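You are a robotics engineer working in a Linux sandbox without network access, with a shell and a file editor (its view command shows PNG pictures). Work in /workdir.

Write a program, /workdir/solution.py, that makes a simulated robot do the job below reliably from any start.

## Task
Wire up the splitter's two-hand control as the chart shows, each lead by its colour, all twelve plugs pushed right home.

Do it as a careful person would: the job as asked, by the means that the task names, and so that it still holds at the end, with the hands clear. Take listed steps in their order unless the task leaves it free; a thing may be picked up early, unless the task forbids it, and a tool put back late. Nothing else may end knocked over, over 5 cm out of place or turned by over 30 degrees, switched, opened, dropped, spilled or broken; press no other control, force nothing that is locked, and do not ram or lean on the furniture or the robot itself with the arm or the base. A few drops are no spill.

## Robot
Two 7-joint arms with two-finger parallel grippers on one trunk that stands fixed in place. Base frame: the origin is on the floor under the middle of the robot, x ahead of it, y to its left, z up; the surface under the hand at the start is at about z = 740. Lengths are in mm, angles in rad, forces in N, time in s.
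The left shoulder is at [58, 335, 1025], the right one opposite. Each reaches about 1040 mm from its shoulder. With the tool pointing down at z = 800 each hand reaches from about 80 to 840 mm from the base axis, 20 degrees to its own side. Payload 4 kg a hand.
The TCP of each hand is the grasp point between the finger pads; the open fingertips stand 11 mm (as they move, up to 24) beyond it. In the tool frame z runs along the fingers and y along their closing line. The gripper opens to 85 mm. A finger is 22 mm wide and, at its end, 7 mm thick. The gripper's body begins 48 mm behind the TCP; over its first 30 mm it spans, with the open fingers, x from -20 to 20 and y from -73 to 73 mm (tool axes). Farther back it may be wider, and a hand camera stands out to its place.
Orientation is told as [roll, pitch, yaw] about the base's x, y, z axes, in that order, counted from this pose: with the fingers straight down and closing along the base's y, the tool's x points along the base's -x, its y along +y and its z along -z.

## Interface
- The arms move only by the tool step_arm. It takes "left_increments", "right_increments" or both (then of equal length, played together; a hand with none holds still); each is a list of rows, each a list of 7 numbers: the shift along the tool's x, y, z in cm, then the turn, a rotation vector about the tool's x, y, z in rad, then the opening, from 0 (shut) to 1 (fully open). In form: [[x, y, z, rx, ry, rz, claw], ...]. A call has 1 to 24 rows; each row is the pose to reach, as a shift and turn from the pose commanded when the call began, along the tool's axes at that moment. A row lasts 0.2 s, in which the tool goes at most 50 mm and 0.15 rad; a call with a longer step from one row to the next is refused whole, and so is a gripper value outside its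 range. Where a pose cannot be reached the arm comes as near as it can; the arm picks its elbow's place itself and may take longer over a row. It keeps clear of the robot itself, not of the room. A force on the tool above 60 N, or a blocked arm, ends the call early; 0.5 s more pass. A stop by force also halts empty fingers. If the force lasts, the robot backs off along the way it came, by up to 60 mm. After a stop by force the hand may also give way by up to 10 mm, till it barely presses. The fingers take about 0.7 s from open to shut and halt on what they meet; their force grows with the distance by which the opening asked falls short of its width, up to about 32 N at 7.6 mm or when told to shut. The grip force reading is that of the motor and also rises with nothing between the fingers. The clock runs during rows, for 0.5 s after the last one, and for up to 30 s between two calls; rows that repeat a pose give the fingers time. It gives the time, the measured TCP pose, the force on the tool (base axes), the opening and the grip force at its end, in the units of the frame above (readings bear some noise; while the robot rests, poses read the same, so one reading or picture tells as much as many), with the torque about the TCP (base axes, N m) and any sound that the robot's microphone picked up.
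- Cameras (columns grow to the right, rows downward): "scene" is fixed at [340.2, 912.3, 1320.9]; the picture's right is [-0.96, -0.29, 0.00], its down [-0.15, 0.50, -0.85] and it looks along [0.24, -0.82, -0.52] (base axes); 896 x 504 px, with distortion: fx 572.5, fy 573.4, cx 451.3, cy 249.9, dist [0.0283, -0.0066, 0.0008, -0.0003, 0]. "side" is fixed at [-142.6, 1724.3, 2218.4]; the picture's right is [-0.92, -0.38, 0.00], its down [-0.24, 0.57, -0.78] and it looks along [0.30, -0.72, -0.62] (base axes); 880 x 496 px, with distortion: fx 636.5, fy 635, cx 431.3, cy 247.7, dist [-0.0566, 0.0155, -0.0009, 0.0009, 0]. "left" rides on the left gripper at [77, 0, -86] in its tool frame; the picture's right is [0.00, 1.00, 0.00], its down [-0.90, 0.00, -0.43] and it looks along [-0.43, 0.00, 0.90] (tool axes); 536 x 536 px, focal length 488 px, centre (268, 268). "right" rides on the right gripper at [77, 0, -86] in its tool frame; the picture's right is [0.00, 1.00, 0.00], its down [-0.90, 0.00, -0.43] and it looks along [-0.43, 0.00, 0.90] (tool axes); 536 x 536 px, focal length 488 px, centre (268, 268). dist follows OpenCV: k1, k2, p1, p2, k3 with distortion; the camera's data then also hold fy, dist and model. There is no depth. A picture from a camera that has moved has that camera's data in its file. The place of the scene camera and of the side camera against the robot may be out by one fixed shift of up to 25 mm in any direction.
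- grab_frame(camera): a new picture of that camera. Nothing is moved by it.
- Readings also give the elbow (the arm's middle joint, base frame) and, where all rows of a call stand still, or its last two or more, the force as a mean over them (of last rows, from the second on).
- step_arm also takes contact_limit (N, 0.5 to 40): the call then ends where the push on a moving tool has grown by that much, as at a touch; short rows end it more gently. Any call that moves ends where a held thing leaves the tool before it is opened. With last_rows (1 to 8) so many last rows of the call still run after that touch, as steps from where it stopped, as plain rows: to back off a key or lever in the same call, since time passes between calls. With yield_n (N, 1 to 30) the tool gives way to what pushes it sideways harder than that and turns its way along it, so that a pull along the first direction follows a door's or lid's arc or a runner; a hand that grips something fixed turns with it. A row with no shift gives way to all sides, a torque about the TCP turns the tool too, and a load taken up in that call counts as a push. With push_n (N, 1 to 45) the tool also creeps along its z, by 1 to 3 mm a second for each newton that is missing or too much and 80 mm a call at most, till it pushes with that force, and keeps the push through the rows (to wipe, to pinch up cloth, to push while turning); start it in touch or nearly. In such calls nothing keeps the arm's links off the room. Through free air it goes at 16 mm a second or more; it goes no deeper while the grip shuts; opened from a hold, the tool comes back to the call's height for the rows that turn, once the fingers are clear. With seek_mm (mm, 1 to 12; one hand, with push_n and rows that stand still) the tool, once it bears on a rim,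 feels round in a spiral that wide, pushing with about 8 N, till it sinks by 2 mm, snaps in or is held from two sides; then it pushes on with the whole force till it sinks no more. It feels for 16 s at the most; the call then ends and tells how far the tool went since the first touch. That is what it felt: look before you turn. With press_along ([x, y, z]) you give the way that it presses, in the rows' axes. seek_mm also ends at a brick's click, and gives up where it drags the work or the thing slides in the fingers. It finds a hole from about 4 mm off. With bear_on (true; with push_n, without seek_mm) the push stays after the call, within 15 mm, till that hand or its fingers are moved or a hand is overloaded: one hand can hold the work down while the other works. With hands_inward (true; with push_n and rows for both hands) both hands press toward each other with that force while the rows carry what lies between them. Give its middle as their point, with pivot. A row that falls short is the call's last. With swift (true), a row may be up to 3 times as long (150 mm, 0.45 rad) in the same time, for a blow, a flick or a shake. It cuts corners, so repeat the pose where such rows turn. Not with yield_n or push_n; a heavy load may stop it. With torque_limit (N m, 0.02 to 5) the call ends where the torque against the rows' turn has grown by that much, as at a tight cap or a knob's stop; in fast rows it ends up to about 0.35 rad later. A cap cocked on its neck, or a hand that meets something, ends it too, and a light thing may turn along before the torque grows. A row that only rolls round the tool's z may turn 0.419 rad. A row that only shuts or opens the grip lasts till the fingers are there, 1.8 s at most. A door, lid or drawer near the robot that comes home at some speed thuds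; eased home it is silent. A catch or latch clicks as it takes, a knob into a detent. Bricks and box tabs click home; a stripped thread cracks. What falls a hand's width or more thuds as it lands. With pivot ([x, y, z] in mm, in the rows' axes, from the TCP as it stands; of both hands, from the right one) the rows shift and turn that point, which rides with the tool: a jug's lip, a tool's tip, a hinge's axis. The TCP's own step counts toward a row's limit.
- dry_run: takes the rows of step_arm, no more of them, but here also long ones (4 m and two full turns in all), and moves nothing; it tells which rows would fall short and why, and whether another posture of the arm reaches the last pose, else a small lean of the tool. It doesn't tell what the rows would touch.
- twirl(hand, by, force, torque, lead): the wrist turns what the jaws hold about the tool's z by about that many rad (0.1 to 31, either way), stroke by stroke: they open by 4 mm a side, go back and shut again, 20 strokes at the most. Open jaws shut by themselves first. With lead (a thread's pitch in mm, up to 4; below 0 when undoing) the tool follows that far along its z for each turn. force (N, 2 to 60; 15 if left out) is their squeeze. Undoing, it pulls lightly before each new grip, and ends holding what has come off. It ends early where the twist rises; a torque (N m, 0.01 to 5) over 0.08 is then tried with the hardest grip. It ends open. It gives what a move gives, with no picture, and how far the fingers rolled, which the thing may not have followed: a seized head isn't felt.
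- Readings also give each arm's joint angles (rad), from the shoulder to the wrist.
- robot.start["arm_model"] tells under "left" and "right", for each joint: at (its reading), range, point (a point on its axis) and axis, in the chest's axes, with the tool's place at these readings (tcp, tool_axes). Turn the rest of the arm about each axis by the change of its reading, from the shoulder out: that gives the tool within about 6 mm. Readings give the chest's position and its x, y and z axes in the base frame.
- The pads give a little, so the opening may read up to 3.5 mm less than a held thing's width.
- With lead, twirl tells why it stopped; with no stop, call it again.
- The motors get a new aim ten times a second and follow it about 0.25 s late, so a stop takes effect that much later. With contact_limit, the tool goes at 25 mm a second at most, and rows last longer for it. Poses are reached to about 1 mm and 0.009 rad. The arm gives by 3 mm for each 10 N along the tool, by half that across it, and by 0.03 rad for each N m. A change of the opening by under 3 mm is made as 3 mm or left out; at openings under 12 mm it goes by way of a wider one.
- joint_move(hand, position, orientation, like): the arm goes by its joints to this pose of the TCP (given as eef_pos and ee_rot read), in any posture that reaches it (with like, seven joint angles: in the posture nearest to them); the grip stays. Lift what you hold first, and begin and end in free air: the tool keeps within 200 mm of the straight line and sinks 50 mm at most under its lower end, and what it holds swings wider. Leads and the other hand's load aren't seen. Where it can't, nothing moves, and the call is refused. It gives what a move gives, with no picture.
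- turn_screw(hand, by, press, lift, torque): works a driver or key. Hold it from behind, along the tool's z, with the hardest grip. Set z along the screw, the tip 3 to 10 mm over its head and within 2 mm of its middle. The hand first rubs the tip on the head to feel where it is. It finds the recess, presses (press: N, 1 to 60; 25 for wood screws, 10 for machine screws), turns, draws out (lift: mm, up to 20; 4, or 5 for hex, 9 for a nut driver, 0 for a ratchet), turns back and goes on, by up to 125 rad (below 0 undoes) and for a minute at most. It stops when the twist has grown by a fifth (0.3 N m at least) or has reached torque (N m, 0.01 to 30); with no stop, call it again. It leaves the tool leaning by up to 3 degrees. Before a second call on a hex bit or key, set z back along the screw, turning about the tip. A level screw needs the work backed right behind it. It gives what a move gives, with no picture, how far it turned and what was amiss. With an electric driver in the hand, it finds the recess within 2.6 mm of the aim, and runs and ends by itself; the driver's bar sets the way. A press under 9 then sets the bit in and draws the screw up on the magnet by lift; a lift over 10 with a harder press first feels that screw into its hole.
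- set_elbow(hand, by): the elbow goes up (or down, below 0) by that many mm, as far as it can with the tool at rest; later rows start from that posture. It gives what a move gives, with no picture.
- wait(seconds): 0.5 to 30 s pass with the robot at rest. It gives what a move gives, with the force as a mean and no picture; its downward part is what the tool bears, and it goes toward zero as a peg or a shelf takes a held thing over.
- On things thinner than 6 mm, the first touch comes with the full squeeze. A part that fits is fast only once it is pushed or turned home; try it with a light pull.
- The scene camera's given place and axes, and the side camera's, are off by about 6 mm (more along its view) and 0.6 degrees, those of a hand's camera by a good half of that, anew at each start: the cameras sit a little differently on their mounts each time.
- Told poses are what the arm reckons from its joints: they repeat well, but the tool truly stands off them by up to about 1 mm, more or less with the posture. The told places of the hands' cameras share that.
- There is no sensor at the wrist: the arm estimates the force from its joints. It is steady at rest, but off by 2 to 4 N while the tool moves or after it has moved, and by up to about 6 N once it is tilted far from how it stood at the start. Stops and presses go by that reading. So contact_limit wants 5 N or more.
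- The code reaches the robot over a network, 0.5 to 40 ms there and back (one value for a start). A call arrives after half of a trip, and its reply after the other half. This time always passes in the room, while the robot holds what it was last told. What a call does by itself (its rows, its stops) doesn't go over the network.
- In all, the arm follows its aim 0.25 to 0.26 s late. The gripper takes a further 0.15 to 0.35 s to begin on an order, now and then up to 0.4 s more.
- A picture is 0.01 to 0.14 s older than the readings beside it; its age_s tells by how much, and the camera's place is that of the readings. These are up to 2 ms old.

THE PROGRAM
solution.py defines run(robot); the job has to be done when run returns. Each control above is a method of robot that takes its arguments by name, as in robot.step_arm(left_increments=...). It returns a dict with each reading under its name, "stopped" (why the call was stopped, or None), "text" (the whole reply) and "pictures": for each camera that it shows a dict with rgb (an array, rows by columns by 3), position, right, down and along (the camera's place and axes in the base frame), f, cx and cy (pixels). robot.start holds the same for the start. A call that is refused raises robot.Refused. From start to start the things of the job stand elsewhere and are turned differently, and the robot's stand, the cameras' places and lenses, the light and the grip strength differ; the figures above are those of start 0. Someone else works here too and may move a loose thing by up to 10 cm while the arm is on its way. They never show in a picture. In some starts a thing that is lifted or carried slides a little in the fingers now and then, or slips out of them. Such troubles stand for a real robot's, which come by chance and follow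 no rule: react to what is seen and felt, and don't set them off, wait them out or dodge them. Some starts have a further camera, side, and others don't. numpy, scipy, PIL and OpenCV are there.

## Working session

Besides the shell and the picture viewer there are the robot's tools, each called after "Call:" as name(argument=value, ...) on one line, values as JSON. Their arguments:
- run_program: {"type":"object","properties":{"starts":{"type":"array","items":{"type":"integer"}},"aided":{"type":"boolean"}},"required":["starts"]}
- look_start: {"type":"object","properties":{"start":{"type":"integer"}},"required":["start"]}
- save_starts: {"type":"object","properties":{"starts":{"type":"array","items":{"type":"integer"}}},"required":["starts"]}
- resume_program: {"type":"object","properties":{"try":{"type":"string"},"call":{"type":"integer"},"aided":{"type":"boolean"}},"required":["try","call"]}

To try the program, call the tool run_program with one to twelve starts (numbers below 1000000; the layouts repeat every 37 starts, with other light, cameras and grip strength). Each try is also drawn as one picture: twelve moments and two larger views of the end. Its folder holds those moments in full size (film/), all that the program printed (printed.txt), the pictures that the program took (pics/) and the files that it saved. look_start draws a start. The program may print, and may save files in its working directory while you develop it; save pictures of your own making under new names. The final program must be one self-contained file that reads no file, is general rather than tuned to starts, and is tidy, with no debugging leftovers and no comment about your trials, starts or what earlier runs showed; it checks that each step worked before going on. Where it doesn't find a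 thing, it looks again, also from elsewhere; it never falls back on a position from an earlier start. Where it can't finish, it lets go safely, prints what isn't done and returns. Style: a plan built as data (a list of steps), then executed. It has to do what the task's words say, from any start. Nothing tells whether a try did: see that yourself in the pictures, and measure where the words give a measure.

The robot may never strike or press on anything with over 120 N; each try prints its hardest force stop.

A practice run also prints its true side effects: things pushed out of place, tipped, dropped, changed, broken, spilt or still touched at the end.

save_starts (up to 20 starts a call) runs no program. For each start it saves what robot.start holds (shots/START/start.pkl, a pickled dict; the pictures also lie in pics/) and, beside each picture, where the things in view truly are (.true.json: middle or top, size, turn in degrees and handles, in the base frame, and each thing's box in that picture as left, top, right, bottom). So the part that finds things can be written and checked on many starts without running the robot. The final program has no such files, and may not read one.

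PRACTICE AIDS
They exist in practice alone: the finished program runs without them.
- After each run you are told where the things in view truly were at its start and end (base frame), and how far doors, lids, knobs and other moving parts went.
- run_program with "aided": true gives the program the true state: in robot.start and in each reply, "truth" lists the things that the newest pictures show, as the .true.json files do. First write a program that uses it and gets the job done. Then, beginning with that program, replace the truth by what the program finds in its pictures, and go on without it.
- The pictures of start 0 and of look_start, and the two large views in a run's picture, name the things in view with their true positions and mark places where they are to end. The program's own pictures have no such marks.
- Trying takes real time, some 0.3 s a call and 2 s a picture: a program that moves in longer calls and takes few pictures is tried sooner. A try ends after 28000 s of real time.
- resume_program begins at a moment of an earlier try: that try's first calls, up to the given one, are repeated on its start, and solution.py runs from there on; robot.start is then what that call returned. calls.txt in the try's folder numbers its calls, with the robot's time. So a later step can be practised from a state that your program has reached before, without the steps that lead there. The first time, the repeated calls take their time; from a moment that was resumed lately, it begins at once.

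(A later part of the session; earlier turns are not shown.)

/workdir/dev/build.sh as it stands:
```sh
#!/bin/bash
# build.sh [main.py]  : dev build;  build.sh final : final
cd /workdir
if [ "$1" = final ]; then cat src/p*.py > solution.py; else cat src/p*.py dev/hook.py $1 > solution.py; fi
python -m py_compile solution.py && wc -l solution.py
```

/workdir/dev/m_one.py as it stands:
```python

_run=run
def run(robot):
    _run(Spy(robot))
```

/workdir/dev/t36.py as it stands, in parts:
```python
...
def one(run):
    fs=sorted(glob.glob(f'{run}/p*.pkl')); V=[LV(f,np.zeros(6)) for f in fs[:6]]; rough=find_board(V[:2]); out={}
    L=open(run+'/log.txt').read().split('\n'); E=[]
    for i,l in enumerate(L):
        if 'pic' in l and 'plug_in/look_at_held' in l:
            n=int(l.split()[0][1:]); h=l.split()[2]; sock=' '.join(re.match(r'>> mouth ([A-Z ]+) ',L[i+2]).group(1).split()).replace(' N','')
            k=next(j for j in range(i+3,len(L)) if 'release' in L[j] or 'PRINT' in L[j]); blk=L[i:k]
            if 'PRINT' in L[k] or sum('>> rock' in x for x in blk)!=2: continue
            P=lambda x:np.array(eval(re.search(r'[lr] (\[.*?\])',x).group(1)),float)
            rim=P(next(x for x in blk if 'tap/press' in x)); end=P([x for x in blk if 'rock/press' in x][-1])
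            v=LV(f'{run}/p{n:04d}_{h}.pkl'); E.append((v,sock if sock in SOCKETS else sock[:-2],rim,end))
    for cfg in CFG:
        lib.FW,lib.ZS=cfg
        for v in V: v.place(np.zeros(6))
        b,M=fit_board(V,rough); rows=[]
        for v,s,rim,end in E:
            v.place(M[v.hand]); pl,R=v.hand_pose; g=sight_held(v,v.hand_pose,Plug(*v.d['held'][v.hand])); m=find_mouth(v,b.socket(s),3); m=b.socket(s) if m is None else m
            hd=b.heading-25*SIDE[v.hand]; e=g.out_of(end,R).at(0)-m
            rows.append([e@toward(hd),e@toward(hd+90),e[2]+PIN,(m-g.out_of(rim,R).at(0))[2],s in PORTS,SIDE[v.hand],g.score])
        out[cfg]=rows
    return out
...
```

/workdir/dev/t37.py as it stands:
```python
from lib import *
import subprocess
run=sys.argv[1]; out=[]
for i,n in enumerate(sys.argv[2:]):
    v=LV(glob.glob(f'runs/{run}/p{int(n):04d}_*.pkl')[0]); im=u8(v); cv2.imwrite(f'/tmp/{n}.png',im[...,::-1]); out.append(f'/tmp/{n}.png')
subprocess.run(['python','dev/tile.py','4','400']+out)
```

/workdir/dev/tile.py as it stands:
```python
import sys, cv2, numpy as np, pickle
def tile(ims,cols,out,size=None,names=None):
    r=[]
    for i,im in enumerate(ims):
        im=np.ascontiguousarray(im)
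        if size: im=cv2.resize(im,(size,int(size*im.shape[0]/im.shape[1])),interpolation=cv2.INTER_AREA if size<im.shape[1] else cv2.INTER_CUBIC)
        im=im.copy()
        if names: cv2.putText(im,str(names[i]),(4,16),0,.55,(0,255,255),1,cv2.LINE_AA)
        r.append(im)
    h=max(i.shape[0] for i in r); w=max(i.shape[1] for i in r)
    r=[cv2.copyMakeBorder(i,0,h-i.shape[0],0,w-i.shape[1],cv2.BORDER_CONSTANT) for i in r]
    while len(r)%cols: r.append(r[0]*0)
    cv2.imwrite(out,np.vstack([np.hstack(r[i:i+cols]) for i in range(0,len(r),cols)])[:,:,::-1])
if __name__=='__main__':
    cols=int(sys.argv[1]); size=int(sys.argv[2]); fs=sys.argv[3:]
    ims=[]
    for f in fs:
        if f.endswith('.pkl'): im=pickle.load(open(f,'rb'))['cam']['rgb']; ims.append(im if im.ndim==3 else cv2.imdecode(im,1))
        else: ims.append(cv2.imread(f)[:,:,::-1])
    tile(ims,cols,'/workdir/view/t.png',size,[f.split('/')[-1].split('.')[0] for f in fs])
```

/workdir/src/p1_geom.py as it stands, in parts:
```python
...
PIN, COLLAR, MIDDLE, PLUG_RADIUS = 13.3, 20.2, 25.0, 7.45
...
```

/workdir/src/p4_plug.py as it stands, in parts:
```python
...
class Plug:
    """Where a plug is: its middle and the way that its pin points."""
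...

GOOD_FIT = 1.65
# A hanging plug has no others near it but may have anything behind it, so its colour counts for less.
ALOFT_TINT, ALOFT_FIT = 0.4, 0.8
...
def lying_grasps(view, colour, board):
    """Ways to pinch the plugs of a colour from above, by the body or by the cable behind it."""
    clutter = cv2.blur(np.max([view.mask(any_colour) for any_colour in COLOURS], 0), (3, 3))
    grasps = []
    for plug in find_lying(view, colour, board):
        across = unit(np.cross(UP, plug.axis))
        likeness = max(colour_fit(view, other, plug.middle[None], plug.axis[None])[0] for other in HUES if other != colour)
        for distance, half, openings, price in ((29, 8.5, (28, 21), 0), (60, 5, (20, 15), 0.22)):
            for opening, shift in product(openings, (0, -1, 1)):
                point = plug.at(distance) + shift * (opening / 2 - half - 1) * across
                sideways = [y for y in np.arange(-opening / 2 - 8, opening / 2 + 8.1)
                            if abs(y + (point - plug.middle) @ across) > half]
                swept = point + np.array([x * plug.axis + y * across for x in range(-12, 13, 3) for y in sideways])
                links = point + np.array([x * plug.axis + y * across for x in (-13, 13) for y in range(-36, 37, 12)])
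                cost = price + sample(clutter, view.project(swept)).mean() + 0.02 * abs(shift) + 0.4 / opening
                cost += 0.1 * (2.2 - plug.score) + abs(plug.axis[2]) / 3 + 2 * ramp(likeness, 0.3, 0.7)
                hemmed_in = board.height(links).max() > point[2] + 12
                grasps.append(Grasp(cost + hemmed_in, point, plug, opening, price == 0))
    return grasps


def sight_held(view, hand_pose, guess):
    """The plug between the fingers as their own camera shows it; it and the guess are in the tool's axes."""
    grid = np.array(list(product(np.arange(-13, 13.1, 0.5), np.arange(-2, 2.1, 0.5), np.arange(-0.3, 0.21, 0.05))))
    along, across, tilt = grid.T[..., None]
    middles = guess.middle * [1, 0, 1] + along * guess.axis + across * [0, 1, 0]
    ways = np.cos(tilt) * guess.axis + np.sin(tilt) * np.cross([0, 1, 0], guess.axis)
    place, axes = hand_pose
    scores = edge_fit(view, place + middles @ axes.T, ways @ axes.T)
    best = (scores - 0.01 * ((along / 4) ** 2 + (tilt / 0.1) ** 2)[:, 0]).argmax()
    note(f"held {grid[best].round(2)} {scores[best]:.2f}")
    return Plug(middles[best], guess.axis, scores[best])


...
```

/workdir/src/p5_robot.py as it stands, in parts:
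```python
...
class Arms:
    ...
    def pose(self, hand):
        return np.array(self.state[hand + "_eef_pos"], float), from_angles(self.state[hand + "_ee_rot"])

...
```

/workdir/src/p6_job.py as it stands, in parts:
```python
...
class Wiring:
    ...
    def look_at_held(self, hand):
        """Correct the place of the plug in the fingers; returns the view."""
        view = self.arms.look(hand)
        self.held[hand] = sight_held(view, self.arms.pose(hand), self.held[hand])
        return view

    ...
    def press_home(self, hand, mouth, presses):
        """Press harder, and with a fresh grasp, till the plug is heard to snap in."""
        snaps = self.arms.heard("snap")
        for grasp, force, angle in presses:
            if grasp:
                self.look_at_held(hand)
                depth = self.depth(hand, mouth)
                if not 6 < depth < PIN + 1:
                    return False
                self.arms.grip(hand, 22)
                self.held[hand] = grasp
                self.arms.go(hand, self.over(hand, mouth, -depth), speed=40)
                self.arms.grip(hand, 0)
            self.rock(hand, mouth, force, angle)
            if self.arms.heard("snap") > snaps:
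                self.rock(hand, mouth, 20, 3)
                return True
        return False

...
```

```bash
cd /workdir && python - <<'E'
def edit(p,pairs):
    s=open(p).read()
    for a,b in pairs:
        assert s.count(a)==1,a
        s=s.replace(a,b)
    open(p,'w').write(s)
edit('src/p4_plug.py',[('def sight_held(view, hand_pose, guess):','def sight_held(view, guess):'),('    place, axes = hand_pose\n','    place, axes = view.hand_pose\n'),
('    return Plug(middles[best], guess.axis, scores[best])\n','    return Plug(middles[best] if scores[best] > HELD_FIT else guess.middle, guess.axis, scores[best])\n'),
('GOOD_FIT = 1.65\n','# The least fit of a plug that lies or stands, and of one between the fingers, which is seen by its edges alone.\nGOOD_FIT, HELD_FIT = 1.65, 0.63\n'),
('(opening / 2 - half - 1) * across','(opening / 2 - half - 1.5) * across')])
edit('src/p6_job.py',[('sight_held(view, self.arms.pose(hand), self.held[hand])','sight_held(view, self.held[hand])'),
('                if not 6 < depth < PIN + 1:\n','                if self.held[hand].score < HELD_FIT or not 6 < depth < PIN + 1:\n')])
E
sed -i 's/sight_held(v,v.hand_pose,/sight_held(v,/' dev/t36.py; grep -h PRINT runs/0{19,2[0-9],3[0-6]}_*/log.txt | sed 's/row [0-9]*//; s/left\|right/X/; s/into .*/into/' | cut -c9-110 | sort | uniq -c | sort -rn; dev/build.sh dev/m_one.py
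```

```text
     57  pick_up: it was not found.
     44  pick_up: it is no longer there.
     24  The blue lead: stopped in  (X hand): the arm was blocked; the commanded pose is now the measured one.
     22  plug_in: the X hand fell short of its aim.
     21  The orange lead: the X hand fell short of its aim.
     18  take_hanging: dropped.
     18  The yellow lead: stopped in  (X hand): the arm was blocked; the commanded pose is now the measured on
     18  The blue lead: it was not found.
     14  The yellow lead: the X hand fell short of its aim.
     14  The orange lead: stopped in  (X hand): the arm was blocked; the commanded pose is now the measured on
     13  plug_in: its plug did not go into
     10  pick_up: something is in the way of the fingers.
      8  let_hang: stopped in  (X hand): the arm was blocked (arm near the other arm); the commanded pose is n
      7  The white lead: no plug is seen hanging from it.
      6  wire: the X hand fell short of its aim.
      6  put_down: the X hand fell short of its aim.
      6  plug_in: dropped.
      5  take_hanging: the fingers missed its hanging plug.
      5  put_down: stopped in  (X hand): the arm was blocked (arm near the other arm); the commanded pose is n
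      5  The blue lead: the X hand fell short of its aim.
      4  take_hanging: the X hand fell short of its aim.
      4  take_hanging: stopped in  (X hand): the held thing left the tool; the commanded pose is now the measu
      4  take_hanging: no plug is seen hanging from it.
      4  The white lead: dropped.
      4  The green lead: dropped.
      4  The blue lead: dropped.
      3  wire: stopped in  (X hand): the arm was blocked; the commanded pose is now the measured one.
      3  The orange lead: dropped.
      2  unplug: stopped in  (X hand): the held thing left the tool; the commanded pose is now the measured on
      2  recover: joint_move was refused: it found no way there; nothing moved.
      2  press_again: its plug is no longer in STOP.
      2  pick_up: its plug has moved.
      2  The white lead: the X hand fell short of its aim.
      2  The white lead: stopped in  (X hand): the held thing left the tool; the commanded pose is now the mea
      2  The white lead: stopped in  (X hand): the force on the tool passed its limit at 60 N (the readings ar
      2  The green lead: its plug did not go into
      2  Not done: no plug is known to be home in RAM LIMIT, C
      1  up False [ 665.    -4.3 1102.4] [1.5, -0.3, -2.9]
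      1  unplug: the X hand fell short of its aim.
      1  take_hanging: stopped in  (X hand): the arm was blocked; the commanded pose is now the measured one.
      1  put_down: stopped in  (X hand): the held thing left the tool; the commanded pose is now the measured 
      1  plug_in: stopped in  (X hand): the held thing left the tool; the commanded pose is now the measured o
      1  plug_in: stopped in  (X hand): the force on the tool passed its limit at 76 N (the readings are from 
      1  pick_up: the X hand fell short of its aim.
      1  pick_up: stopped in  (X hand): the held thing left the tool; the commanded pose is now the measured o
      1  pick_up: stopped in  (X hand): the force on the tool passed its limit at 71 N (the readings are from 
      1  pick_up: stopped in  (X hand): the force on the tool passed its limit at 68 N (the readings are from 
      1  pick_up: stopped in  (X hand): the force on the tool passed its limit at 67 N (the readings are from 
      1  out True [634.9 -36.8 899.3] [1.5, 0.5, -5.3]
      1  let_hang: the X hand fell short of its aim.
      1  let_hang: stopped in  (X hand): the held thing left the tool; the commanded pose is now the measured 
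      1  inspect: stopped in  (X hand): the force on the tool passed its limit at 74 N (the readings are from 
      1  ['STOP', 'D'] {'LEFT HAND': 0, 'STOP': 0, 'VALVE': 0, 'MOTOR': 0, 'RAM LIMIT': 0, 'RIGHT HAND': 0, 'A
      1  ['RIGHT HAND', 'E']
      1  The white lead: the fingers missed its hanging plug.
      1  The white lead: its plug did not go into
      1  The red lead: the X hand fell short of its aim.
      1  The red lead: stopped in  (X hand): the held thing left the tool; the commanded pose is now the measu
      1  The orange lead: its plug did not go into
      1  The green lead: the X hand fell short of its aim.
      1  The green lead: its plug is no longer in A.
      1  The blue lead: stopped in  (X hand): the held thing left the tool; the commanded pose is now the meas
      1  The blue lead: no plug is seen hanging from it.
      1  Not done: no plug is known to be home in RIGHT HAND, E
      1  Not done: no plug is known to be home in MOTOR, RIGHT HAND
      1  Not done: no plug is known to be home in MOTOR, F
      1  Not done: no plug is known to be home in LEFT HAND, RAM LIMIT, C
      1  Not done: no plug is known to be home in LEFT HAND, MOTOR, RAM LIMIT, RIGHT HAND, B, E, F
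      1  Not done: no plug is known to be home in E
1347 solution.py
```

Call:
run_program(starts=[2038,2041,2044,2047,2052,2053,2056,2059,2062,2065,2068,2071])

```text
start 2038: the program ran to its end; ended at 1056 s after 592 calls; force stops 0; side effects: none; picture: runs/037_start2038/film.png
truly, at the start (base frame, mm): green lead middle [559.0, 343.0, 744.0]; green plug middle [437.0, 364.0, 747.0], turned -89.0 degrees; green plug middle [428.0, 331.0, 747.0], turned -92.0 degrees; yellow lead middle [623.0, -478.0, 743.0]; yellow plug middle [510.0, -418.0, 747.0], turned -110.0 degrees; yellow plug middle [498.0, -450.0, 747.0], turned -110.0 degrees; white lead middle [519.0, 274.0, 743.0]; white plug middle [396.0, 233.0, 747.0], turned -57.0 degrees; white plug middle [415.0, 205.0, 747.0], turned -57.0 degrees; red lead middle [496.0, -271.0, 744.0]; red plug middle [397.0, -190.0, 747.0], turned -116.0 degrees; red plug middle [382.0, -220.0, 747.0], turned -116.0 degrees; orange lead middle [557.0, 392.0, 744.0]; orange plug middle [437.0, 438.0, 747.0], turned -104.0 degrees; orange plug middle [432.0, 405.0, 747.0], turned -102.0 degrees; blue lead middle [549.0, -407.0, 743.0]
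truly, at the end (base frame, mm): green lead middle [607.0, 112.0, 802.0]; green plug middle [532.0, 39.0, 796.0], turned -164.0 degrees; green plug middle [649.0, 105.0, 812.0], turned -23.0 degrees; yellow lead middle [639.0, 166.0, 817.0]; yellow plug middle [532.0, 195.0, 796.0], turned -157.0 degrees; yellow plug middle [649.0, 63.0, 812.0], turned -6.0 degrees; white lead middle [571.0, -31.0, 812.0]; white plug middle [532.0, -117.0, 796.0], turned -7.0 degrees; white plug middle [649.0, 21.0, 812.0], turned -98.0 degrees; red lead middle [574.0, 16.0, 822.0]; red plug middle [649.0, -20.0, 812.0], turned -85.0 degrees; red plug middle [532.0, 117.0, 796.0], turned 167.0 degrees; orange lead middle [640.0, -165.0, 815.0]; orange plug middle [649.0, -63.0, 812.0], turned -163.0 degrees; orange plug middle [532.0, -195.0, 796.0], turned -24.0 degrees; blue lead middle [630.0, -15.0, 831.0]

start 2041: the program ran to its end; ended at 1107 s after 620 calls; force stops 0; side effects: none; picture: runs/037_start2041/film.png
truly, at the start (base frame, mm): green lead middle [707.0, 400.0, 743.0]; green plug middle [581.0, 423.0, 747.0], turned -93.0 degrees; green plug middle [580.0, 389.0, 747.0], turned -93.0 degrees; yellow lead middle [700.0, -360.0, 743.0]; yellow plug middle [585.0, -416.0, 747.0], turned -56.0 degrees; yellow plug middle [604.0, -445.0, 747.0], turned -56.0 degrees; white lead middle [682.0, 355.0, 744.0]; white plug middle [588.0, 351.0, 747.0], turned -105.0 degrees; white plug middle [579.0, 318.0, 747.0], turned -105.0 degrees; red lead middle [698.0, -212.0, 743.0]; red plug middle [570.0, -222.0, 747.0], turned -70.0 degrees; red plug middle [581.0, -254.0, 747.0], turned -70.0 degrees; orange lead middle [600.0, 461.0,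 743.0]; orange plug middle [486.0, 513.0, 747.0], turned -113.0 degrees; orange plug middle [473.0, 481.0, 747.0], turned -113.0 degrees; blue lead middle [558.0, -267.0, 743.0]
truly, at the end (base frame, mm): green lead middle [606.0, 136.0, 814.0]; green plug middle [699.0, 155.0, 812.0], turned -2.0 degrees; green plug middle [582.0, 89.0, 796.0], turned -76.0 degrees; yellow lead middle [684.0, 213.0, 805.0]; yellow plug middle [582.0, 245.0, 796.0], turned -158.0 degrees; yellow plug middle [699.0, 113.0, 812.0], turned 12.0 degrees; white lead middle [685.0, -14.0, 841.0]; white plug middle [582.0, -67.0, 796.0], turned 116.0 degrees; white plug middle [699.0, 71.0, 812.0], turned -129.0 degrees; red lead middle [653.0, 81.0, 880.0]; red plug middle [700.0, 29.0, 812.0], turned -137.0 degrees; red plug middle [582.0, 167.0, 796.0], turned -160.0 degrees; orange lead middle [653.0, -81.0, 814.0]; orange plug middle [582.0, -145.0, 796.0], turned -24.0 degrees; orange plug middle [699.0, -13.0, 812.0], turned -32.0 degrees; blue lead middle [653.0, -18.0, 838.0]

start 2044: the program ran to its end; ended at 1078 s after 616 calls; force stops 0; side effects: none; picture: runs/037_start2044/film.png
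truly, at the start (base frame, mm): green lead middle [579.0, 302.0, 744.0]; green plug middle [452.0, 316.0, 747.0], turned -90.0 degrees; green plug middle [454.0, 289.0, 747.0], turned -92.0 degrees; yellow lead middle [610.0, -492.0, 745.0]; yellow plug middle [480.0, -494.0, 747.0], turned -84.0 degrees; yellow plug middle [491.0, -539.0, 748.0], turned -73.0 degrees; white lead middle [543.0, 246.0, 744.0]; white plug middle [422.0, 210.0, 747.0], turned -68.0 degrees; white plug middle [431.0, 183.0, 747.0], turned -62.0 degrees; red lead middle [646.0, -299.0, 744.0]; red plug middle [517.0, -298.0, 747.0], turned -61.0 degrees; red plug middle [534.0, -326.0, 747.0], turned -61.0 degrees; orange lead middle [638.0, 376.0, 743.0]; orange plug middle [528.0, 440.0, 747.0], turned -113.0 degrees; orange plug middle [515.0, 409.0, 747.0], turned -113.0 degrees; blue lead middle [527.0, -464.0, 743.0]
truly, at the end (base frame, mm): green lead middle [558.0, 54.0, 812.0]; green plug middle [532.0, -11.0, 796.0], turned 94.0 degrees; green plug middle [649.0, 55.0, 812.0], turned -175.0 degrees; yellow lead middle [634.0, 114.0, 805.0]; yellow plug middle [532.0, 145.0, 796.0], turned -158.0 degrees; yellow plug middle [649.0, 13.0, 812.0], turned 13.0 degrees; white lead middle [643.0, -141.0, 820.0]; white plug middle [649.0, -29.0, 812.0], turned -166.0 degrees; white plug middle [532.0, -167.0, 796.0], turned -25.0 degrees; red lead middle [580.0, 9.0, 822.0]; red plug middle [532.0, 67.0, 796.0], turned 72.0 degrees; red plug middle [649.0, -71.0, 812.0], turned 69.0 degrees; orange lead middle [566.0, -182.0, 830.0]; orange plug middle [532.0, -245.0, 796.0], turned -1.0 degrees; orange plug middle [649.0, -113.0, 812.0], turned -85.0 degrees; blue lead middle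 [560.0, -138.0, 811.0]

start 2047: the program ran to its end; ended at 1029 s after 583 calls; force stops 0; side effects: none; picture: runs/037_start2047/film.png
truly, at the start (base frame, mm): green lead middle [576.0, 351.0, 743.0]; green plug middle [450.0, 368.0, 747.0], turned -90.0 degrees; green plug middle [450.0, 334.0, 747.0], turned -90.0 degrees; yellow lead middle [687.0, -453.0, 743.0]; yellow plug middle [561.0, -474.0, 747.0], turned -73.0 degrees; yellow plug middle [571.0, -507.0, 747.0], turned -73.0 degrees; white lead middle [503.0, 266.0, 743.0]; white plug middle [377.0, 279.0, 747.0], turned -92.0 degrees; white plug middle [376.0, 245.0, 747.0], turned -92.0 degrees; red lead middle [662.0, -320.0, 743.0]; red plug middle [557.0, -247.0, 747.0], turned -117.0 degrees; red plug middle [541.0, -277.0, 747.0], turned -117.0 degrees; orange lead middle [639.0, 521.0, 743.0]; orange plug middle [515.0, 493.0, 747.0], turned -70.0 degrees; orange plug middle [526.0, 461.0, 747.0], turned -70.0 degrees; blue lead middle [515.0, -244.0, 761.0]
truly, at the end (base frame, mm): green lead middle [609.0, 117.0, 811.0]; green plug middle [532.0, 39.0, 796.0], turned -163.0 degrees; green plug middle [649.0, 105.0, 812.0], turned -24.0 degrees; yellow lead middle [639.0, 166.0, 817.0]; yellow plug middle [532.0, 195.0, 796.0], turned -157.0 degrees; yellow plug middle [649.0, 63.0, 812.0], turned -7.0 degrees; white lead middle [647.0, -87.0, 820.0]; white plug middle [649.0, 20.0, 812.0], turned -154.0 degrees; white plug middle [532.0, -117.0, 796.0], turned -32.0 degrees; red lead middle [641.0, 91.0, 823.0]; red plug middle [532.0, 117.0, 796.0], turned -159.0 degrees; red plug middle [649.0, -20.0, 812.0], turned -6.0 degrees; orange lead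 middle [639.0, -166.0, 818.0]; orange plug middle [649.0, -63.0, 812.0], turned -166.0 degrees; orange plug middle [532.0, -195.0, 796.0], turned -22.0 degrees; blue lead middle [619.0, -113.0, 816.0]

start 2052: the program ran to its end; ended at 1251 s after 724 calls; force stops 0; side effects: none; picture: runs/037_start2052/film.png
truly, at the start (base frame, mm): green lead middle [659.0, 388.0, 743.0]; green plug middle [532.0, 374.0, 747.0], turned -76.0 degrees; green plug middle [540.0, 341.0, 747.0], turned -76.0 degrees; yellow lead middle [650.0, -405.0, 743.0]; yellow plug middle [532.0, -454.0, 747.0], turned -60.0 degrees; yellow plug middle [549.0, -483.0, 747.0], turned -60.0 degrees; white lead middle [638.0, 270.0, 743.0]; white plug middle [514.0, 297.0, 747.0], turned -95.0 degrees; white plug middle [511.0, 263.0, 747.0], turned -95.0 degrees; red lead middle [439.0, -249.0, 747.0]; red plug middle [404.0, -162.0, 747.0], turned -57.0 degrees; red plug middle [422.0, -190.0, 747.0], turned -58.0 degrees; orange lead middle [537.0, 318.0, 746.0]; orange plug middle [413.0, 332.0, 747.0], turned -92.0 degrees; orange plug middle [412.0, 298.0, 747.0], turned -92.0 degrees; blue lead middle [520.0, -278.0, 743.0]
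truly, at the end (base frame, mm): green lead middle [585.0, 42.0, 810.0]; green plug middle [649.0, 105.0, 812.0], turned -2.0 degrees; green plug middle [532.0, 39.0, 796.0], turned -88.0 degrees; yellow lead middle [637.0, 162.0, 805.0]; yellow plug middle [532.0, 195.0, 796.0], turned -156.0 degrees; yellow plug middle [649.0, 63.0, 812.0], turned -14.0 degrees; white lead middle [639.0, -92.0, 812.0]; white plug middle [649.0, 20.0, 812.0], turned -170.0 degrees; white plug middle [532.0, -117.0, 796.0], turned -20.0 degrees; red lead middle [643.0, 92.0, 793.0]; red plug middle [649.0, -21.0, 812.0], turned -1.0 degrees; red plug middle [532.0, 117.0, 796.0], turned 109.0 degrees; orange lead middle [633.0, -165.0, 813.0]; orange plug middle [649.0, -63.0, 812.0], turned 160.0 degrees; orange plug middle [532.0, -195.0, 796.0], turned 4.0 degrees; blue lead middle [607.0, -114.0, 814.0]
plug_in: its plug did not go into STOP.

start 2053: the program ran to its end; ended at 1135 s after 631 calls; force stops 0; side effects: none; picture: runs/037_start2053/film.png
truly, at the start (base frame, mm): green lead middle [655.0, 367.0, 744.0]; green plug middle [529.0, 361.0, 747.0], turned -83.0 degrees; green plug middle [532.0, 341.0, 747.0], turned -84.0 degrees; yellow lead middle [648.0, -560.0, 743.0]; yellow plug middle [555.0, -473.0, 747.0], turned -126.0 degrees; yellow plug middle [536.0, -501.0, 747.0], turned -126.0 degrees; white lead middle [523.0, 252.0, 744.0]; white plug middle [400.0, 260.0, 747.0], turned -95.0 degrees; white plug middle [397.0, 226.0, 747.0], turned -95.0 degrees; red lead middle [505.0, -259.0, 743.0]; red plug middle [384.0, -218.0, 747.0], turned -82.0 degrees; red plug middle [389.0, -252.0, 747.0], turned -82.0 degrees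; orange lead middle [589.0, 404.0, 743.0]; orange plug middle [463.0, 426.0, 747.0], turned -93.0 degrees; orange plug middle [462.0, 392.0, 747.0], turned -93.0 degrees; blue lead middle [693.0, -334.0, 743.0]
truly, at the end (base frame, mm): green lead middle [554.0, 88.0, 811.0]; green plug middle [649.0, 105.0, 812.0], turned -1.0 degrees; green plug middle [532.0, 39.0, 796.0], turned -81.0 degrees; yellow lead middle [637.0, 163.0, 805.0]; yellow plug middle [532.0, 195.0, 796.0], turned -157.0 degrees; yellow plug middle [649.0, 63.0, 812.0], turned -8.0 degrees; white lead middle [552.0, -31.0, 806.0]; white plug middle [532.0, -117.0, 796.0], turned 117.0 degrees; white plug middle [649.0, 20.0, 812.0], turned -139.0 degrees; red lead middle [582.0, 73.0, 820.0]; red plug middle [532.0, 117.0, 796.0], turned 87.0 degrees; red plug middle [649.0, -20.0, 812.0], turned 47.0 degrees; orange lead middle [599.0, -133.0, 811.0]; orange plug middle [532.0, -195.0, 796.0], turned -1.0 degrees; orange plug middle [649.0, -63.0, 812.0], turned -71.0 degrees; blue lead middle [555.0, -98.0, 829.0]

start 2056: the program ran to its end; ended at 1122 s after 621 calls; force stops 0; side effects: none; picture: runs/037_start2056/film.png
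truly, at the start (base frame, mm): green lead middle [657.0, 356.0, 743.0]; green plug middle [530.0, 374.0, 747.0], turned -91.0 degrees; green plug middle [530.0, 340.0, 747.0], turned -91.0 degrees; yellow lead middle [629.0, -521.0, 743.0]; yellow plug middle [510.0, -474.0, 747.0], turned -104.0 degrees; yellow plug middle [502.0, -507.0, 747.0], turned -104.0 degrees; white lead middle [462.0, 111.0, 781.0]; white plug middle [399.0, 214.0, 747.0], turned -123.0 degrees; white plug middle [381.0, 185.0, 747.0], turned -123.0 degrees; red lead middle [440.0, -89.0, 761.0]; red plug middle [408.0, -180.0, 747.0], turned -55.0 degrees; red plug middle [391.0, -206.0, 747.0], turned -65.0 degrees; orange lead middle [519.0, 289.0, 743.0]; orange plug middle [407.0, 351.0, 747.0], turned -112.0 degrees; orange plug middle [395.0, 319.0, 747.0], turned -112.0 degrees; blue lead middle [519.0, -389.0, 743.0]
truly, at the end (base frame, mm): green lead middle [550.0, 90.0, 821.0]; green plug middle [649.0, 105.0, 812.0], turned -2.0 degrees; green plug middle [532.0, 39.0, 796.0], turned -74.0 degrees; yellow lead middle [637.0, 162.0, 805.0]; yellow plug middle [532.0, 195.0, 796.0], turned -155.0 degrees; yellow plug middle [649.0, 63.0, 812.0], turned -14.0 degrees; white lead middle [564.0, -18.0, 824.0]; white plug middle [649.0, 20.0, 812.0], turned 24.0 degrees; white plug middle [532.0, -117.0, 796.0], turned 161.0 degrees; red lead middle [571.0, 49.0, 826.0]; red plug middle [532.0, 117.0, 796.0], turned 64.0 degrees; red plug middle [649.0, -21.0, 812.0], turned 167.0 degrees; orange lead middle [591.0, -133.0, 817.0]; orange plug middle [532.0, -195.0, 796.0], turned -4.0 degrees; orange plug middle [649.0, -63.0, 812.0], turned -73.0 degrees; blue lead middle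 [615.0, -107.0, 802.0]

start 2059: the program ran to its end; ended at 1099 s after 618 calls; force stops 0; side effects: none; picture: runs/037_start2059/film.png
truly, at the start (base frame, mm): green lead middle [648.0, 338.0, 743.0]; green plug middle [529.0, 381.0, 747.0], turned -102.0 degrees; green plug middle [521.0, 348.0, 747.0], turned -102.0 degrees; yellow lead middle [661.0, -398.0, 743.0]; yellow plug middle [536.0, -394.0, 747.0], turned -88.0 degrees; yellow plug middle [535.0, -428.0, 747.0], turned -82.0 degrees; white lead middle [680.0, 231.0, 744.0]; white plug middle [570.0, 281.0, 747.0], turned -122.0 degrees; white plug middle [552.0, 252.0, 747.0], turned -122.0 degrees; red lead middle [668.0, -307.0, 743.0]; red plug middle [550.0, -259.0, 747.0], turned -106.0 degrees; red plug middle [541.0, -291.0, 747.0], turned -102.0 degrees; orange lead middle [490.0, 375.0, 743.0]; orange plug middle [425.0, 328.0, 747.0], turned -106.0 degrees; orange plug middle [415.0, 295.0, 747.0], turned -106.0 degrees; blue lead middle [492.0, -226.0, 765.0]
truly, at the end (base frame, mm): green lead middle [555.0, 93.0, 811.0]; green plug middle [649.0, 105.0, 812.0], turned -2.0 degrees; green plug middle [532.0, 39.0, 796.0], turned -80.0 degrees; yellow lead middle [582.0, 137.0, 809.0]; yellow plug middle [649.0, 63.0, 812.0], turned -108.0 degrees; yellow plug middle [532.0, 195.0, 796.0], turned -177.0 degrees; white lead middle [582.0, -66.0, 808.0]; white plug middle [649.0, 21.0, 812.0], turned 144.0 degrees; white plug middle [532.0, -117.0, 796.0], turned 93.0 degrees; red lead middle [643.0, 91.0, 815.0]; red plug middle [532.0, 117.0, 796.0], turned -138.0 degrees; red plug middle [649.0, -21.0, 812.0], turned 5.0 degrees; orange lead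 middle [615.0, -145.0, 816.0]; orange plug middle [532.0, -195.0, 796.0], turned 179.0 degrees; orange plug middle [649.0, -63.0, 812.0], turned -92.0 degrees; blue lead middle [634.0, -23.0, 837.0]

start 2062: the program ran to its end; ended at 46 s after 29 calls; force stops 0; side effects: none; picture: runs/037_start2062/film.png
truly, at the start (base frame, mm): green lead middle [576.0, 448.0, 743.0]; green plug middle [449.0, 464.0, 747.0], turned -90.0 degrees; green plug middle [449.0, 430.0, 747.0], turned -90.0 degrees; yellow lead middle [669.0, -401.0, 743.0]; yellow plug middle [561.0, -333.0, 747.0], turned -114.0 degrees; yellow plug middle [547.0, -364.0, 747.0], turned -114.0 degrees; white lead middle [514.0, 361.0, 743.0]; white plug middle [392.0, 390.0, 747.0], turned -103.0 degrees; white plug middle [385.0, 357.0, 747.0], turned -103.0 degrees; red lead middle [506.0, -225.0, 743.0]; red plug middle [387.0, -179.0, 747.0], turned -101.0 degrees; red plug middle [380.0, -213.0, 747.0], turned -107.0 degrees; orange lead middle [622.0, 576.0, 743.0]; orange plug middle [499.0, 606.0, 747.0], turned -96.0 degrees; orange plug middle [495.0, 572.0, 747.0], turned -96.0 degrees; blue lead middle [599.0, -208.0, 745.0]
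truly, at the end (base frame, mm): green lead middle [576.0, 448.0, 743.0]; green plug middle [449.0, 464.0, 747.0], turned -90.0 degrees; green plug middle [449.0, 430.0, 747.0], turned -90.0 degrees; yellow lead middle [669.0, -401.0, 743.0]; yellow plug middle [561.0, -333.0, 747.0], turned -114.0 degrees; yellow plug middle [547.0, -364.0, 747.0], turned -114.0 degrees; white lead middle [514.0, 361.0, 743.0]; white plug middle [392.0, 390.0, 747.0], turned -103.0 degrees; white plug middle [385.0, 357.0, 747.0], turned -103.0 degrees; red lead middle [506.0, -225.0, 743.0]; red plug middle [387.0, -179.0, 747.0], turned -101.0 degrees; red plug middle [380.0, -213.0, 747.0], turned -107.0 degrees; orange lead middle [622.0, 576.0, 743.0]; orange plug middle [499.0, 606.0, 747.0], turned -96.0 degrees; orange plug middle [495.0, 572.0, 747.0], turned -96.0 degrees; blue lead middle [599.0, -208.0, 745.0]
survey_board: the board was not found.
Not done: no plug is known to be home in LEFT HAND, STOP, VALVE, MOTOR, RAM LIMIT, RIGHT HAND, A, B, C, D, E, F

start 2065: the program ran to its end; ended at 1068 s after 599 calls; force stops 0; side effects: none; picture: runs/037_start2065/film.png
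truly, at the start (base frame, mm): green lead middle [661.0, 304.0, 746.0]; green plug middle [541.0, 350.0, 747.0], turned -107.0 degrees; green plug middle [534.0, 309.0, 747.0], turned -96.0 degrees; yellow lead middle [685.0, -524.0, 743.0]; yellow plug middle [568.0, -474.0, 747.0], turned -106.0 degrees; yellow plug middle [559.0, -506.0, 747.0], turned -106.0 degrees; white lead middle [705.0, 286.0, 743.0]; white plug middle [578.0, 287.0, 747.0], turned -83.0 degrees; white plug middle [582.0, 254.0, 747.0], turned -83.0 degrees; red lead middle [514.0, -259.0, 750.0]; red plug middle [440.0, -185.0, 747.0], turned -60.0 degrees; red plug middle [457.0, -214.0, 747.0], turned -60.0 degrees; orange lead middle [591.0, 393.0, 743.0]; orange plug middle [502.0, 483.0, 747.0], turned -124.0 degrees; orange plug middle [480.0, 455.0, 747.0], turned -130.0 degrees; blue lead middle [659.0, -303.0, 743.0]
truly, at the end (base frame, mm): green lead middle [607.0, 95.0, 811.0]; green plug middle [699.0, 105.0, 812.0], turned -5.0 degrees; green plug middle [582.0, 39.0, 796.0], turned -74.0 degrees; yellow lead middle [687.0, 162.0, 805.0]; yellow plug middle [582.0, 195.0, 796.0], turned -158.0 degrees; yellow plug middle [699.0, 63.0, 812.0], turned -10.0 degrees; white lead middle [693.0, -91.0, 818.0]; white plug middle [699.0, 21.0, 812.0], turned -167.0 degrees; white plug middle [582.0, -117.0, 796.0], turned -23.0 degrees; red lead middle [710.0, 60.0, 831.0]; red plug middle [582.0, 117.0, 796.0], turned -2.0 degrees; red plug middle [699.0, -21.0, 812.0], turned -63.0 degrees; orange lead middle [686.0, -163.0, 805.0]; orange plug middle [699.0, -63.0, 812.0], turned -164.0 degrees; orange plug middle [582.0, -195.0, 796.0], turned -22.0 degrees; blue lead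 middle [610.0, -90.0, 811.0]

start 2068: the program ran to its end; ended at 1165 s after 655 calls; force stops 0; side effects: none; picture: runs/037_start2068/film.png
truly, at the start (base frame, mm): green lead middle [705.0, 387.0, 743.0]; green plug middle [580.0, 412.0, 747.0], turned -93.0 degrees; green plug middle [578.0, 378.0, 747.0], turned -93.0 degrees; yellow lead middle [679.0, -439.0, 744.0]; yellow plug middle [556.0, -441.0, 748.0], turned -81.0 degrees; yellow plug middle [550.0, -458.0, 747.0], turned -85.0 degrees; white lead middle [585.0, 342.0, 743.0]; white plug middle [456.0, 325.0, 747.0], turned -60.0 degrees; white plug middle [473.0, 295.0, 747.0], turned -60.0 degrees; red lead middle [733.0, -262.0, 743.0]; red plug middle [623.0, -198.0, 747.0], turned -112.0 degrees; red plug middle [610.0, -229.0, 747.0], turned -112.0 degrees; orange lead middle [569.0, 438.0, 743.0]; orange plug middle [458.0, 482.0, 747.0], turned -120.0 degrees; orange plug middle [441.0, 452.0, 747.0], turned -120.0 degrees; blue lead middle [596.0, -378.0, 743.0]
truly, at the end (base frame, mm): green lead middle [605.0, 140.0, 811.0]; green plug middle [699.0, 155.0, 812.0], turned -1.0 degrees; green plug middle [582.0, 89.0, 796.0], turned -75.0 degrees; yellow lead middle [617.0, 182.0, 829.0]; yellow plug middle [699.0, 113.0, 812.0], turned -104.0 degrees; yellow plug middle [582.0, 245.0, 796.0], turned -179.0 degrees; white lead middle [645.0, 3.0, 809.0]; white plug middle [699.0, 70.0, 812.0], turned 10.0 degrees; white plug middle [582.0, -67.0, 796.0], turned -51.0 degrees; red lead middle [693.0, 140.0, 820.0]; red plug middle [582.0, 167.0, 796.0], turned -158.0 degrees; red plug middle [699.0, 29.0, 812.0], turned -16.0 degrees; orange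 lead middle [679.0, -106.0, 812.0]; orange plug middle [582.0, -145.0, 796.0], turned 121.0 degrees; orange plug middle [699.0, -13.0, 812.0], turned -61.0 degrees; blue lead middle [610.0, -37.0, 811.0]
pick_up: something is in the way of the fingers.
pick_up: something is in the way of the fingers.

start 2071: the program ran to its end; ended at 1100 s after 614 calls; force stops 0; side effects: none; picture: runs/037_start2071/film.png
truly, at the start (base frame, mm): green lead middle [656.0, 335.0, 743.0]; green plug middle [537.0, 371.0, 747.0], turned -107.0 degrees; green plug middle [527.0, 338.0, 747.0], turned -107.0 degrees; yellow lead middle [620.0, -450.0, 743.0]; yellow plug middle [499.0, -410.0, 747.0], turned -100.0 degrees; yellow plug middle [492.0, -444.0, 747.0], turned -100.0 degrees; white lead middle [663.0, 271.0, 768.0]; white plug middle [564.0, 285.0, 747.0], turned -109.0 degrees; white plug middle [553.0, 253.0, 747.0], turned -109.0 degrees; red lead middle [662.0, -284.0, 743.0]; red plug middle [536.0, -268.0, 747.0], turned -89.0 degrees; red plug middle [536.0, -302.0, 747.0], turned -89.0 degrees; orange lead middle [570.0, 518.0, 743.0]; orange plug middle [448.0, 481.0, 747.0], turned -66.0 degrees; orange plug middle [462.0, 450.0, 747.0], turned -66.0 degrees; blue lead middle [501.0, -318.0, 743.0]
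truly, at the end (base frame, mm): green lead middle [606.0, 117.0, 802.0]; green plug middle [532.0, 39.0, 796.0], turned -140.0 degrees; green plug middle [649.0, 105.0, 812.0], turned -42.0 degrees; yellow lead middle [639.0, 162.0, 805.0]; yellow plug middle [532.0, 195.0, 796.0], turned -156.0 degrees; yellow plug middle [649.0, 63.0, 812.0], turned -19.0 degrees; white lead middle [634.0, -94.0, 801.0]; white plug middle [649.0, 21.0, 812.0], turned -79.0 degrees; white plug middle [532.0, -117.0, 796.0], turned 113.0 degrees; red lead middle [576.0, 47.0, 828.0]; red plug middle [649.0, -21.0, 812.0], turned -101.0 degrees; red plug middle [532.0, 117.0, 796.0], turned 178.0 degrees; orange lead middle [582.0, -141.0, 810.0]; orange plug middle [532.0, -195.0, 796.0], turned -2.0 degrees; orange plug middle [649.0, -63.0, 812.0], turned -80.0 degrees; blue lead middle [566.0, -111.0, 813.0]
```

```bash
cd /workdir; python dev/sum.py runs/037_* | cut -c1-330 | grep -v '^  inspect.*\[\]$'; ls runs/037_start2062/*.pkl | wc -l; python dev/t37.py 037_start2062 4 5 7 8 10 11 13 14
```

```text
runs/037_start2038  t=1056/1924 C:1t/12.8/0.0~ RAM:1t/14.0/1.0 D:1t/12.6/0.2 STO:1t/13.5/0.5 A:1t/12.5/0.2 VAL:1t/13.3/1.5~ F:1t/12.7/0.8 MOT:1t/13.2/0.8 B:1t/13.3/0.2 LEF:1t/13.2/0.5 E:1t/12.1/-0.2 RIG:1t/13.5/0.5
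  inspect 8 of 12 0.0 1.75 [('LEF', 1.75)]
runs/037_start2041  t=1107/2014 C:1t/13.4/0.2~ RAM:1t/12.8/0.2~ D:1t/12.4/0.0 STO:1t/14.5/0.0 A:1t/12.5/0.0 VAL?:7t/12.9/0.8#297 F:1t/12.5/0.2 MOT:1t/12.9/0.5 B:1t/12.2/0.2~ LEF:1t/13.8/0.0 E?:1t/12.6/-0.2 RIG:3t/13.5/0.0
  inspect 11 of 12 0.5 2.25 [('STO', 1.75), ('LEF', 2.25)]
runs/037_start2044  t=1078/1891 C:1t/12.8/0.0~ RAM:1t/12.7/0.2 D:1t/12.3/-0.2 STO:3t/12.8/0.0 A:1t/12.2/0.0 VAL:1t/12.9/0.8 F:1t/12.5/0.8 MOT:1t/12.7/0.2 B:1t/12.2/0.2 LEF:1t/12.4/1.0 E:1t/12.7/0.5 RIG:1t/12.4/0.0
runs/037_start2047  t=1029/1730 C:3t/13.3/-0.2~ RAM:1t/13.4/0.2~ D:1t/13.1/0.2 STO:1t/13.3/0.2 A:1t/12.7/0.0 VAL:1t/12.7/0.5 F:1t/12.8/-0.5 MOT:1t/13.1/0.8 B:1t/12.8/0.2 LEF:1t/13.2/0.5 E:1t/13.1/0.8 RIG:1t/13.2/0.5
runs/037_start2052  t=1251/2317 C:1t/13.0/0.2~ RAM:1t/14.0/0.0~ D:1t/13.1/0.2 STO:1t3/-1.1/#215 D:1t2/14.3/0.0#267 STO:1t3/16.7/0.5#284 A:1t/12.4/0.0 VAL:1t/13.4/0.5 F:1t/12.9/0.0 MOT:1t/14.0/0.5 B:1t/12.8/0.0 LEF:1t/13.9/0.5 E:1t/13.0/0.2 RIG:1t2/16.1/0.2#670
  inspect 21 of 25 0.0 2.75 [('STO', 2.75), ('STO', 1.75)]
  #224 >> PRINT plug_in: its plug did not go into STOP.
  #233 rock/press ,0,-1] op14.8 j[-0.1,1.1,-1.1,1.7,-1.4,-0.8,-1.4] e1234  pop
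  #233 >> rock -26 3 -1.1 pop
runs/037_start2053  t=1135/2102 C:1t/13.1/-0.8~ RAM:1t/13.5/0.2~ D:4t/12.9/0.2 STO:3t/13.8/0.0 A:1t/12.8/0.0 VAL:1t/13.8/0.2~ F:1t/13.0/-0.2 MOT:1t/13.7/0.2~ B?:1t/12.9/-0.5~ LEF:1t/14.3/0.2 E:1t/13.1/0.2 RIG:1t/14.4/0.2
  inspect 10 of 12 0.75 2.25 [('LEF', 2.25)]
runs/037_start2056  t=1122/2045 C:3t/12.6/-0.2~ RAM:1t/13.8/0.5~ D:4t/13.0/0.5 STO:1t/14.0/-0.2 A:1t/12.6/0.5 VAL:1t/13.3/0.5 F:1t/12.8/-0.5 MOT:1t/14.1/0.5~ B:1t/12.6/1.2 LEF:2t/14.3/0.8 E:1t/13.0/-0.5 RIG:1t/14.4/0.5
runs/037_start2059  t=1099/1958 C:1t/12.7/-0.2~ RAM:1t/13.2/-0.2~ D:1t/12.9/0.5 STO:2t/14.0/0.8 A:5t/12.7/0.0#279 VAL:1t/13.8/1.2 F:1t/12.7/-0.8 MOT:8t/14.8/0.5#392 B:1t/12.7/0.2 LEF:1t/14.3/0.2 E:1t/12.6/0.0 RIG:1t/13.3/0.8
  inspect 10 of 12 -0.75 2.5 [('LEF', 2.5), ('VAL', 2.0)]
runs/037_start2062  t=46/46 
  #29 >> PRINT survey_board: the board was not found.
  #29 >> PRINT Not done: no plug is known to be home in LEFT HAND, STOP, VALVE, MOTOR, RAM LIMIT, RIGHT HAND, A, B, C, D, E, F
runs/037_start2065  t=1068/1891 C:1t/13.5/-3.0~ RAM:1t/13.3/0.2 D:1t/12.9/0.2 STO:1t/13.7/0.2 A:1t2/14.1/0.0#275 VAL:1t/13.1/0.5 F:2t/12.5/0.0 MOT:2t/14.0/0.8 B:1t/12.9/0.5 LEF:1t/13.8/0.0 E:1t/12.7/0.2 RIG:1t/13.2/0.0
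runs/037_start2068  t=1164/2024 C:1t/12.5/0.0~ RAM:1t/13.6/0.0 D:1t2/12.9/-0.2#169 STO:1t/13.4/0.5 A:1t/12.4/-0.2 VAL:1t/13.4/0.2 F:1t/12.6/0.2 MOT:1t/13.2/1.0 B:1t/12.3/0.2 LEF:1t/12.9/0.2 E:1t/13.2/0.0 RIG:1t/13.7/0.2
  #405 >> PRINT pick_up: something is in the way of the fingers.
  #421 >> PRINT pick_up: something is in the way of the fingers.
  #436 >> lying [ 554.4 -438.8  746.2] [-0.96 -0.27 -0.06] 2.18 0.5 False 20
runs/037_start2071  t=1100/1992 C:1t/13.0/0.5~ RAM:5t/14.2/0.0~#95 D:1t/13.1/0.5 STO:1t/14.0/0.0 A?:9t/13.3/-2.8#275 VAL:5t/13.3/0.0~#298 F:3t/12.9/-0.2 MOT:1t/13.2/0.5 B?:3t/12.6/-2.2 LEF:1t/14.1/-0.2 E:1t/12.7/-0.2 RIG:1t/14.2/0.5
  inspect 10 of 12 -0.5 2.25 [('LEF', 2.25), ('VAL', 2.0)]
18
```

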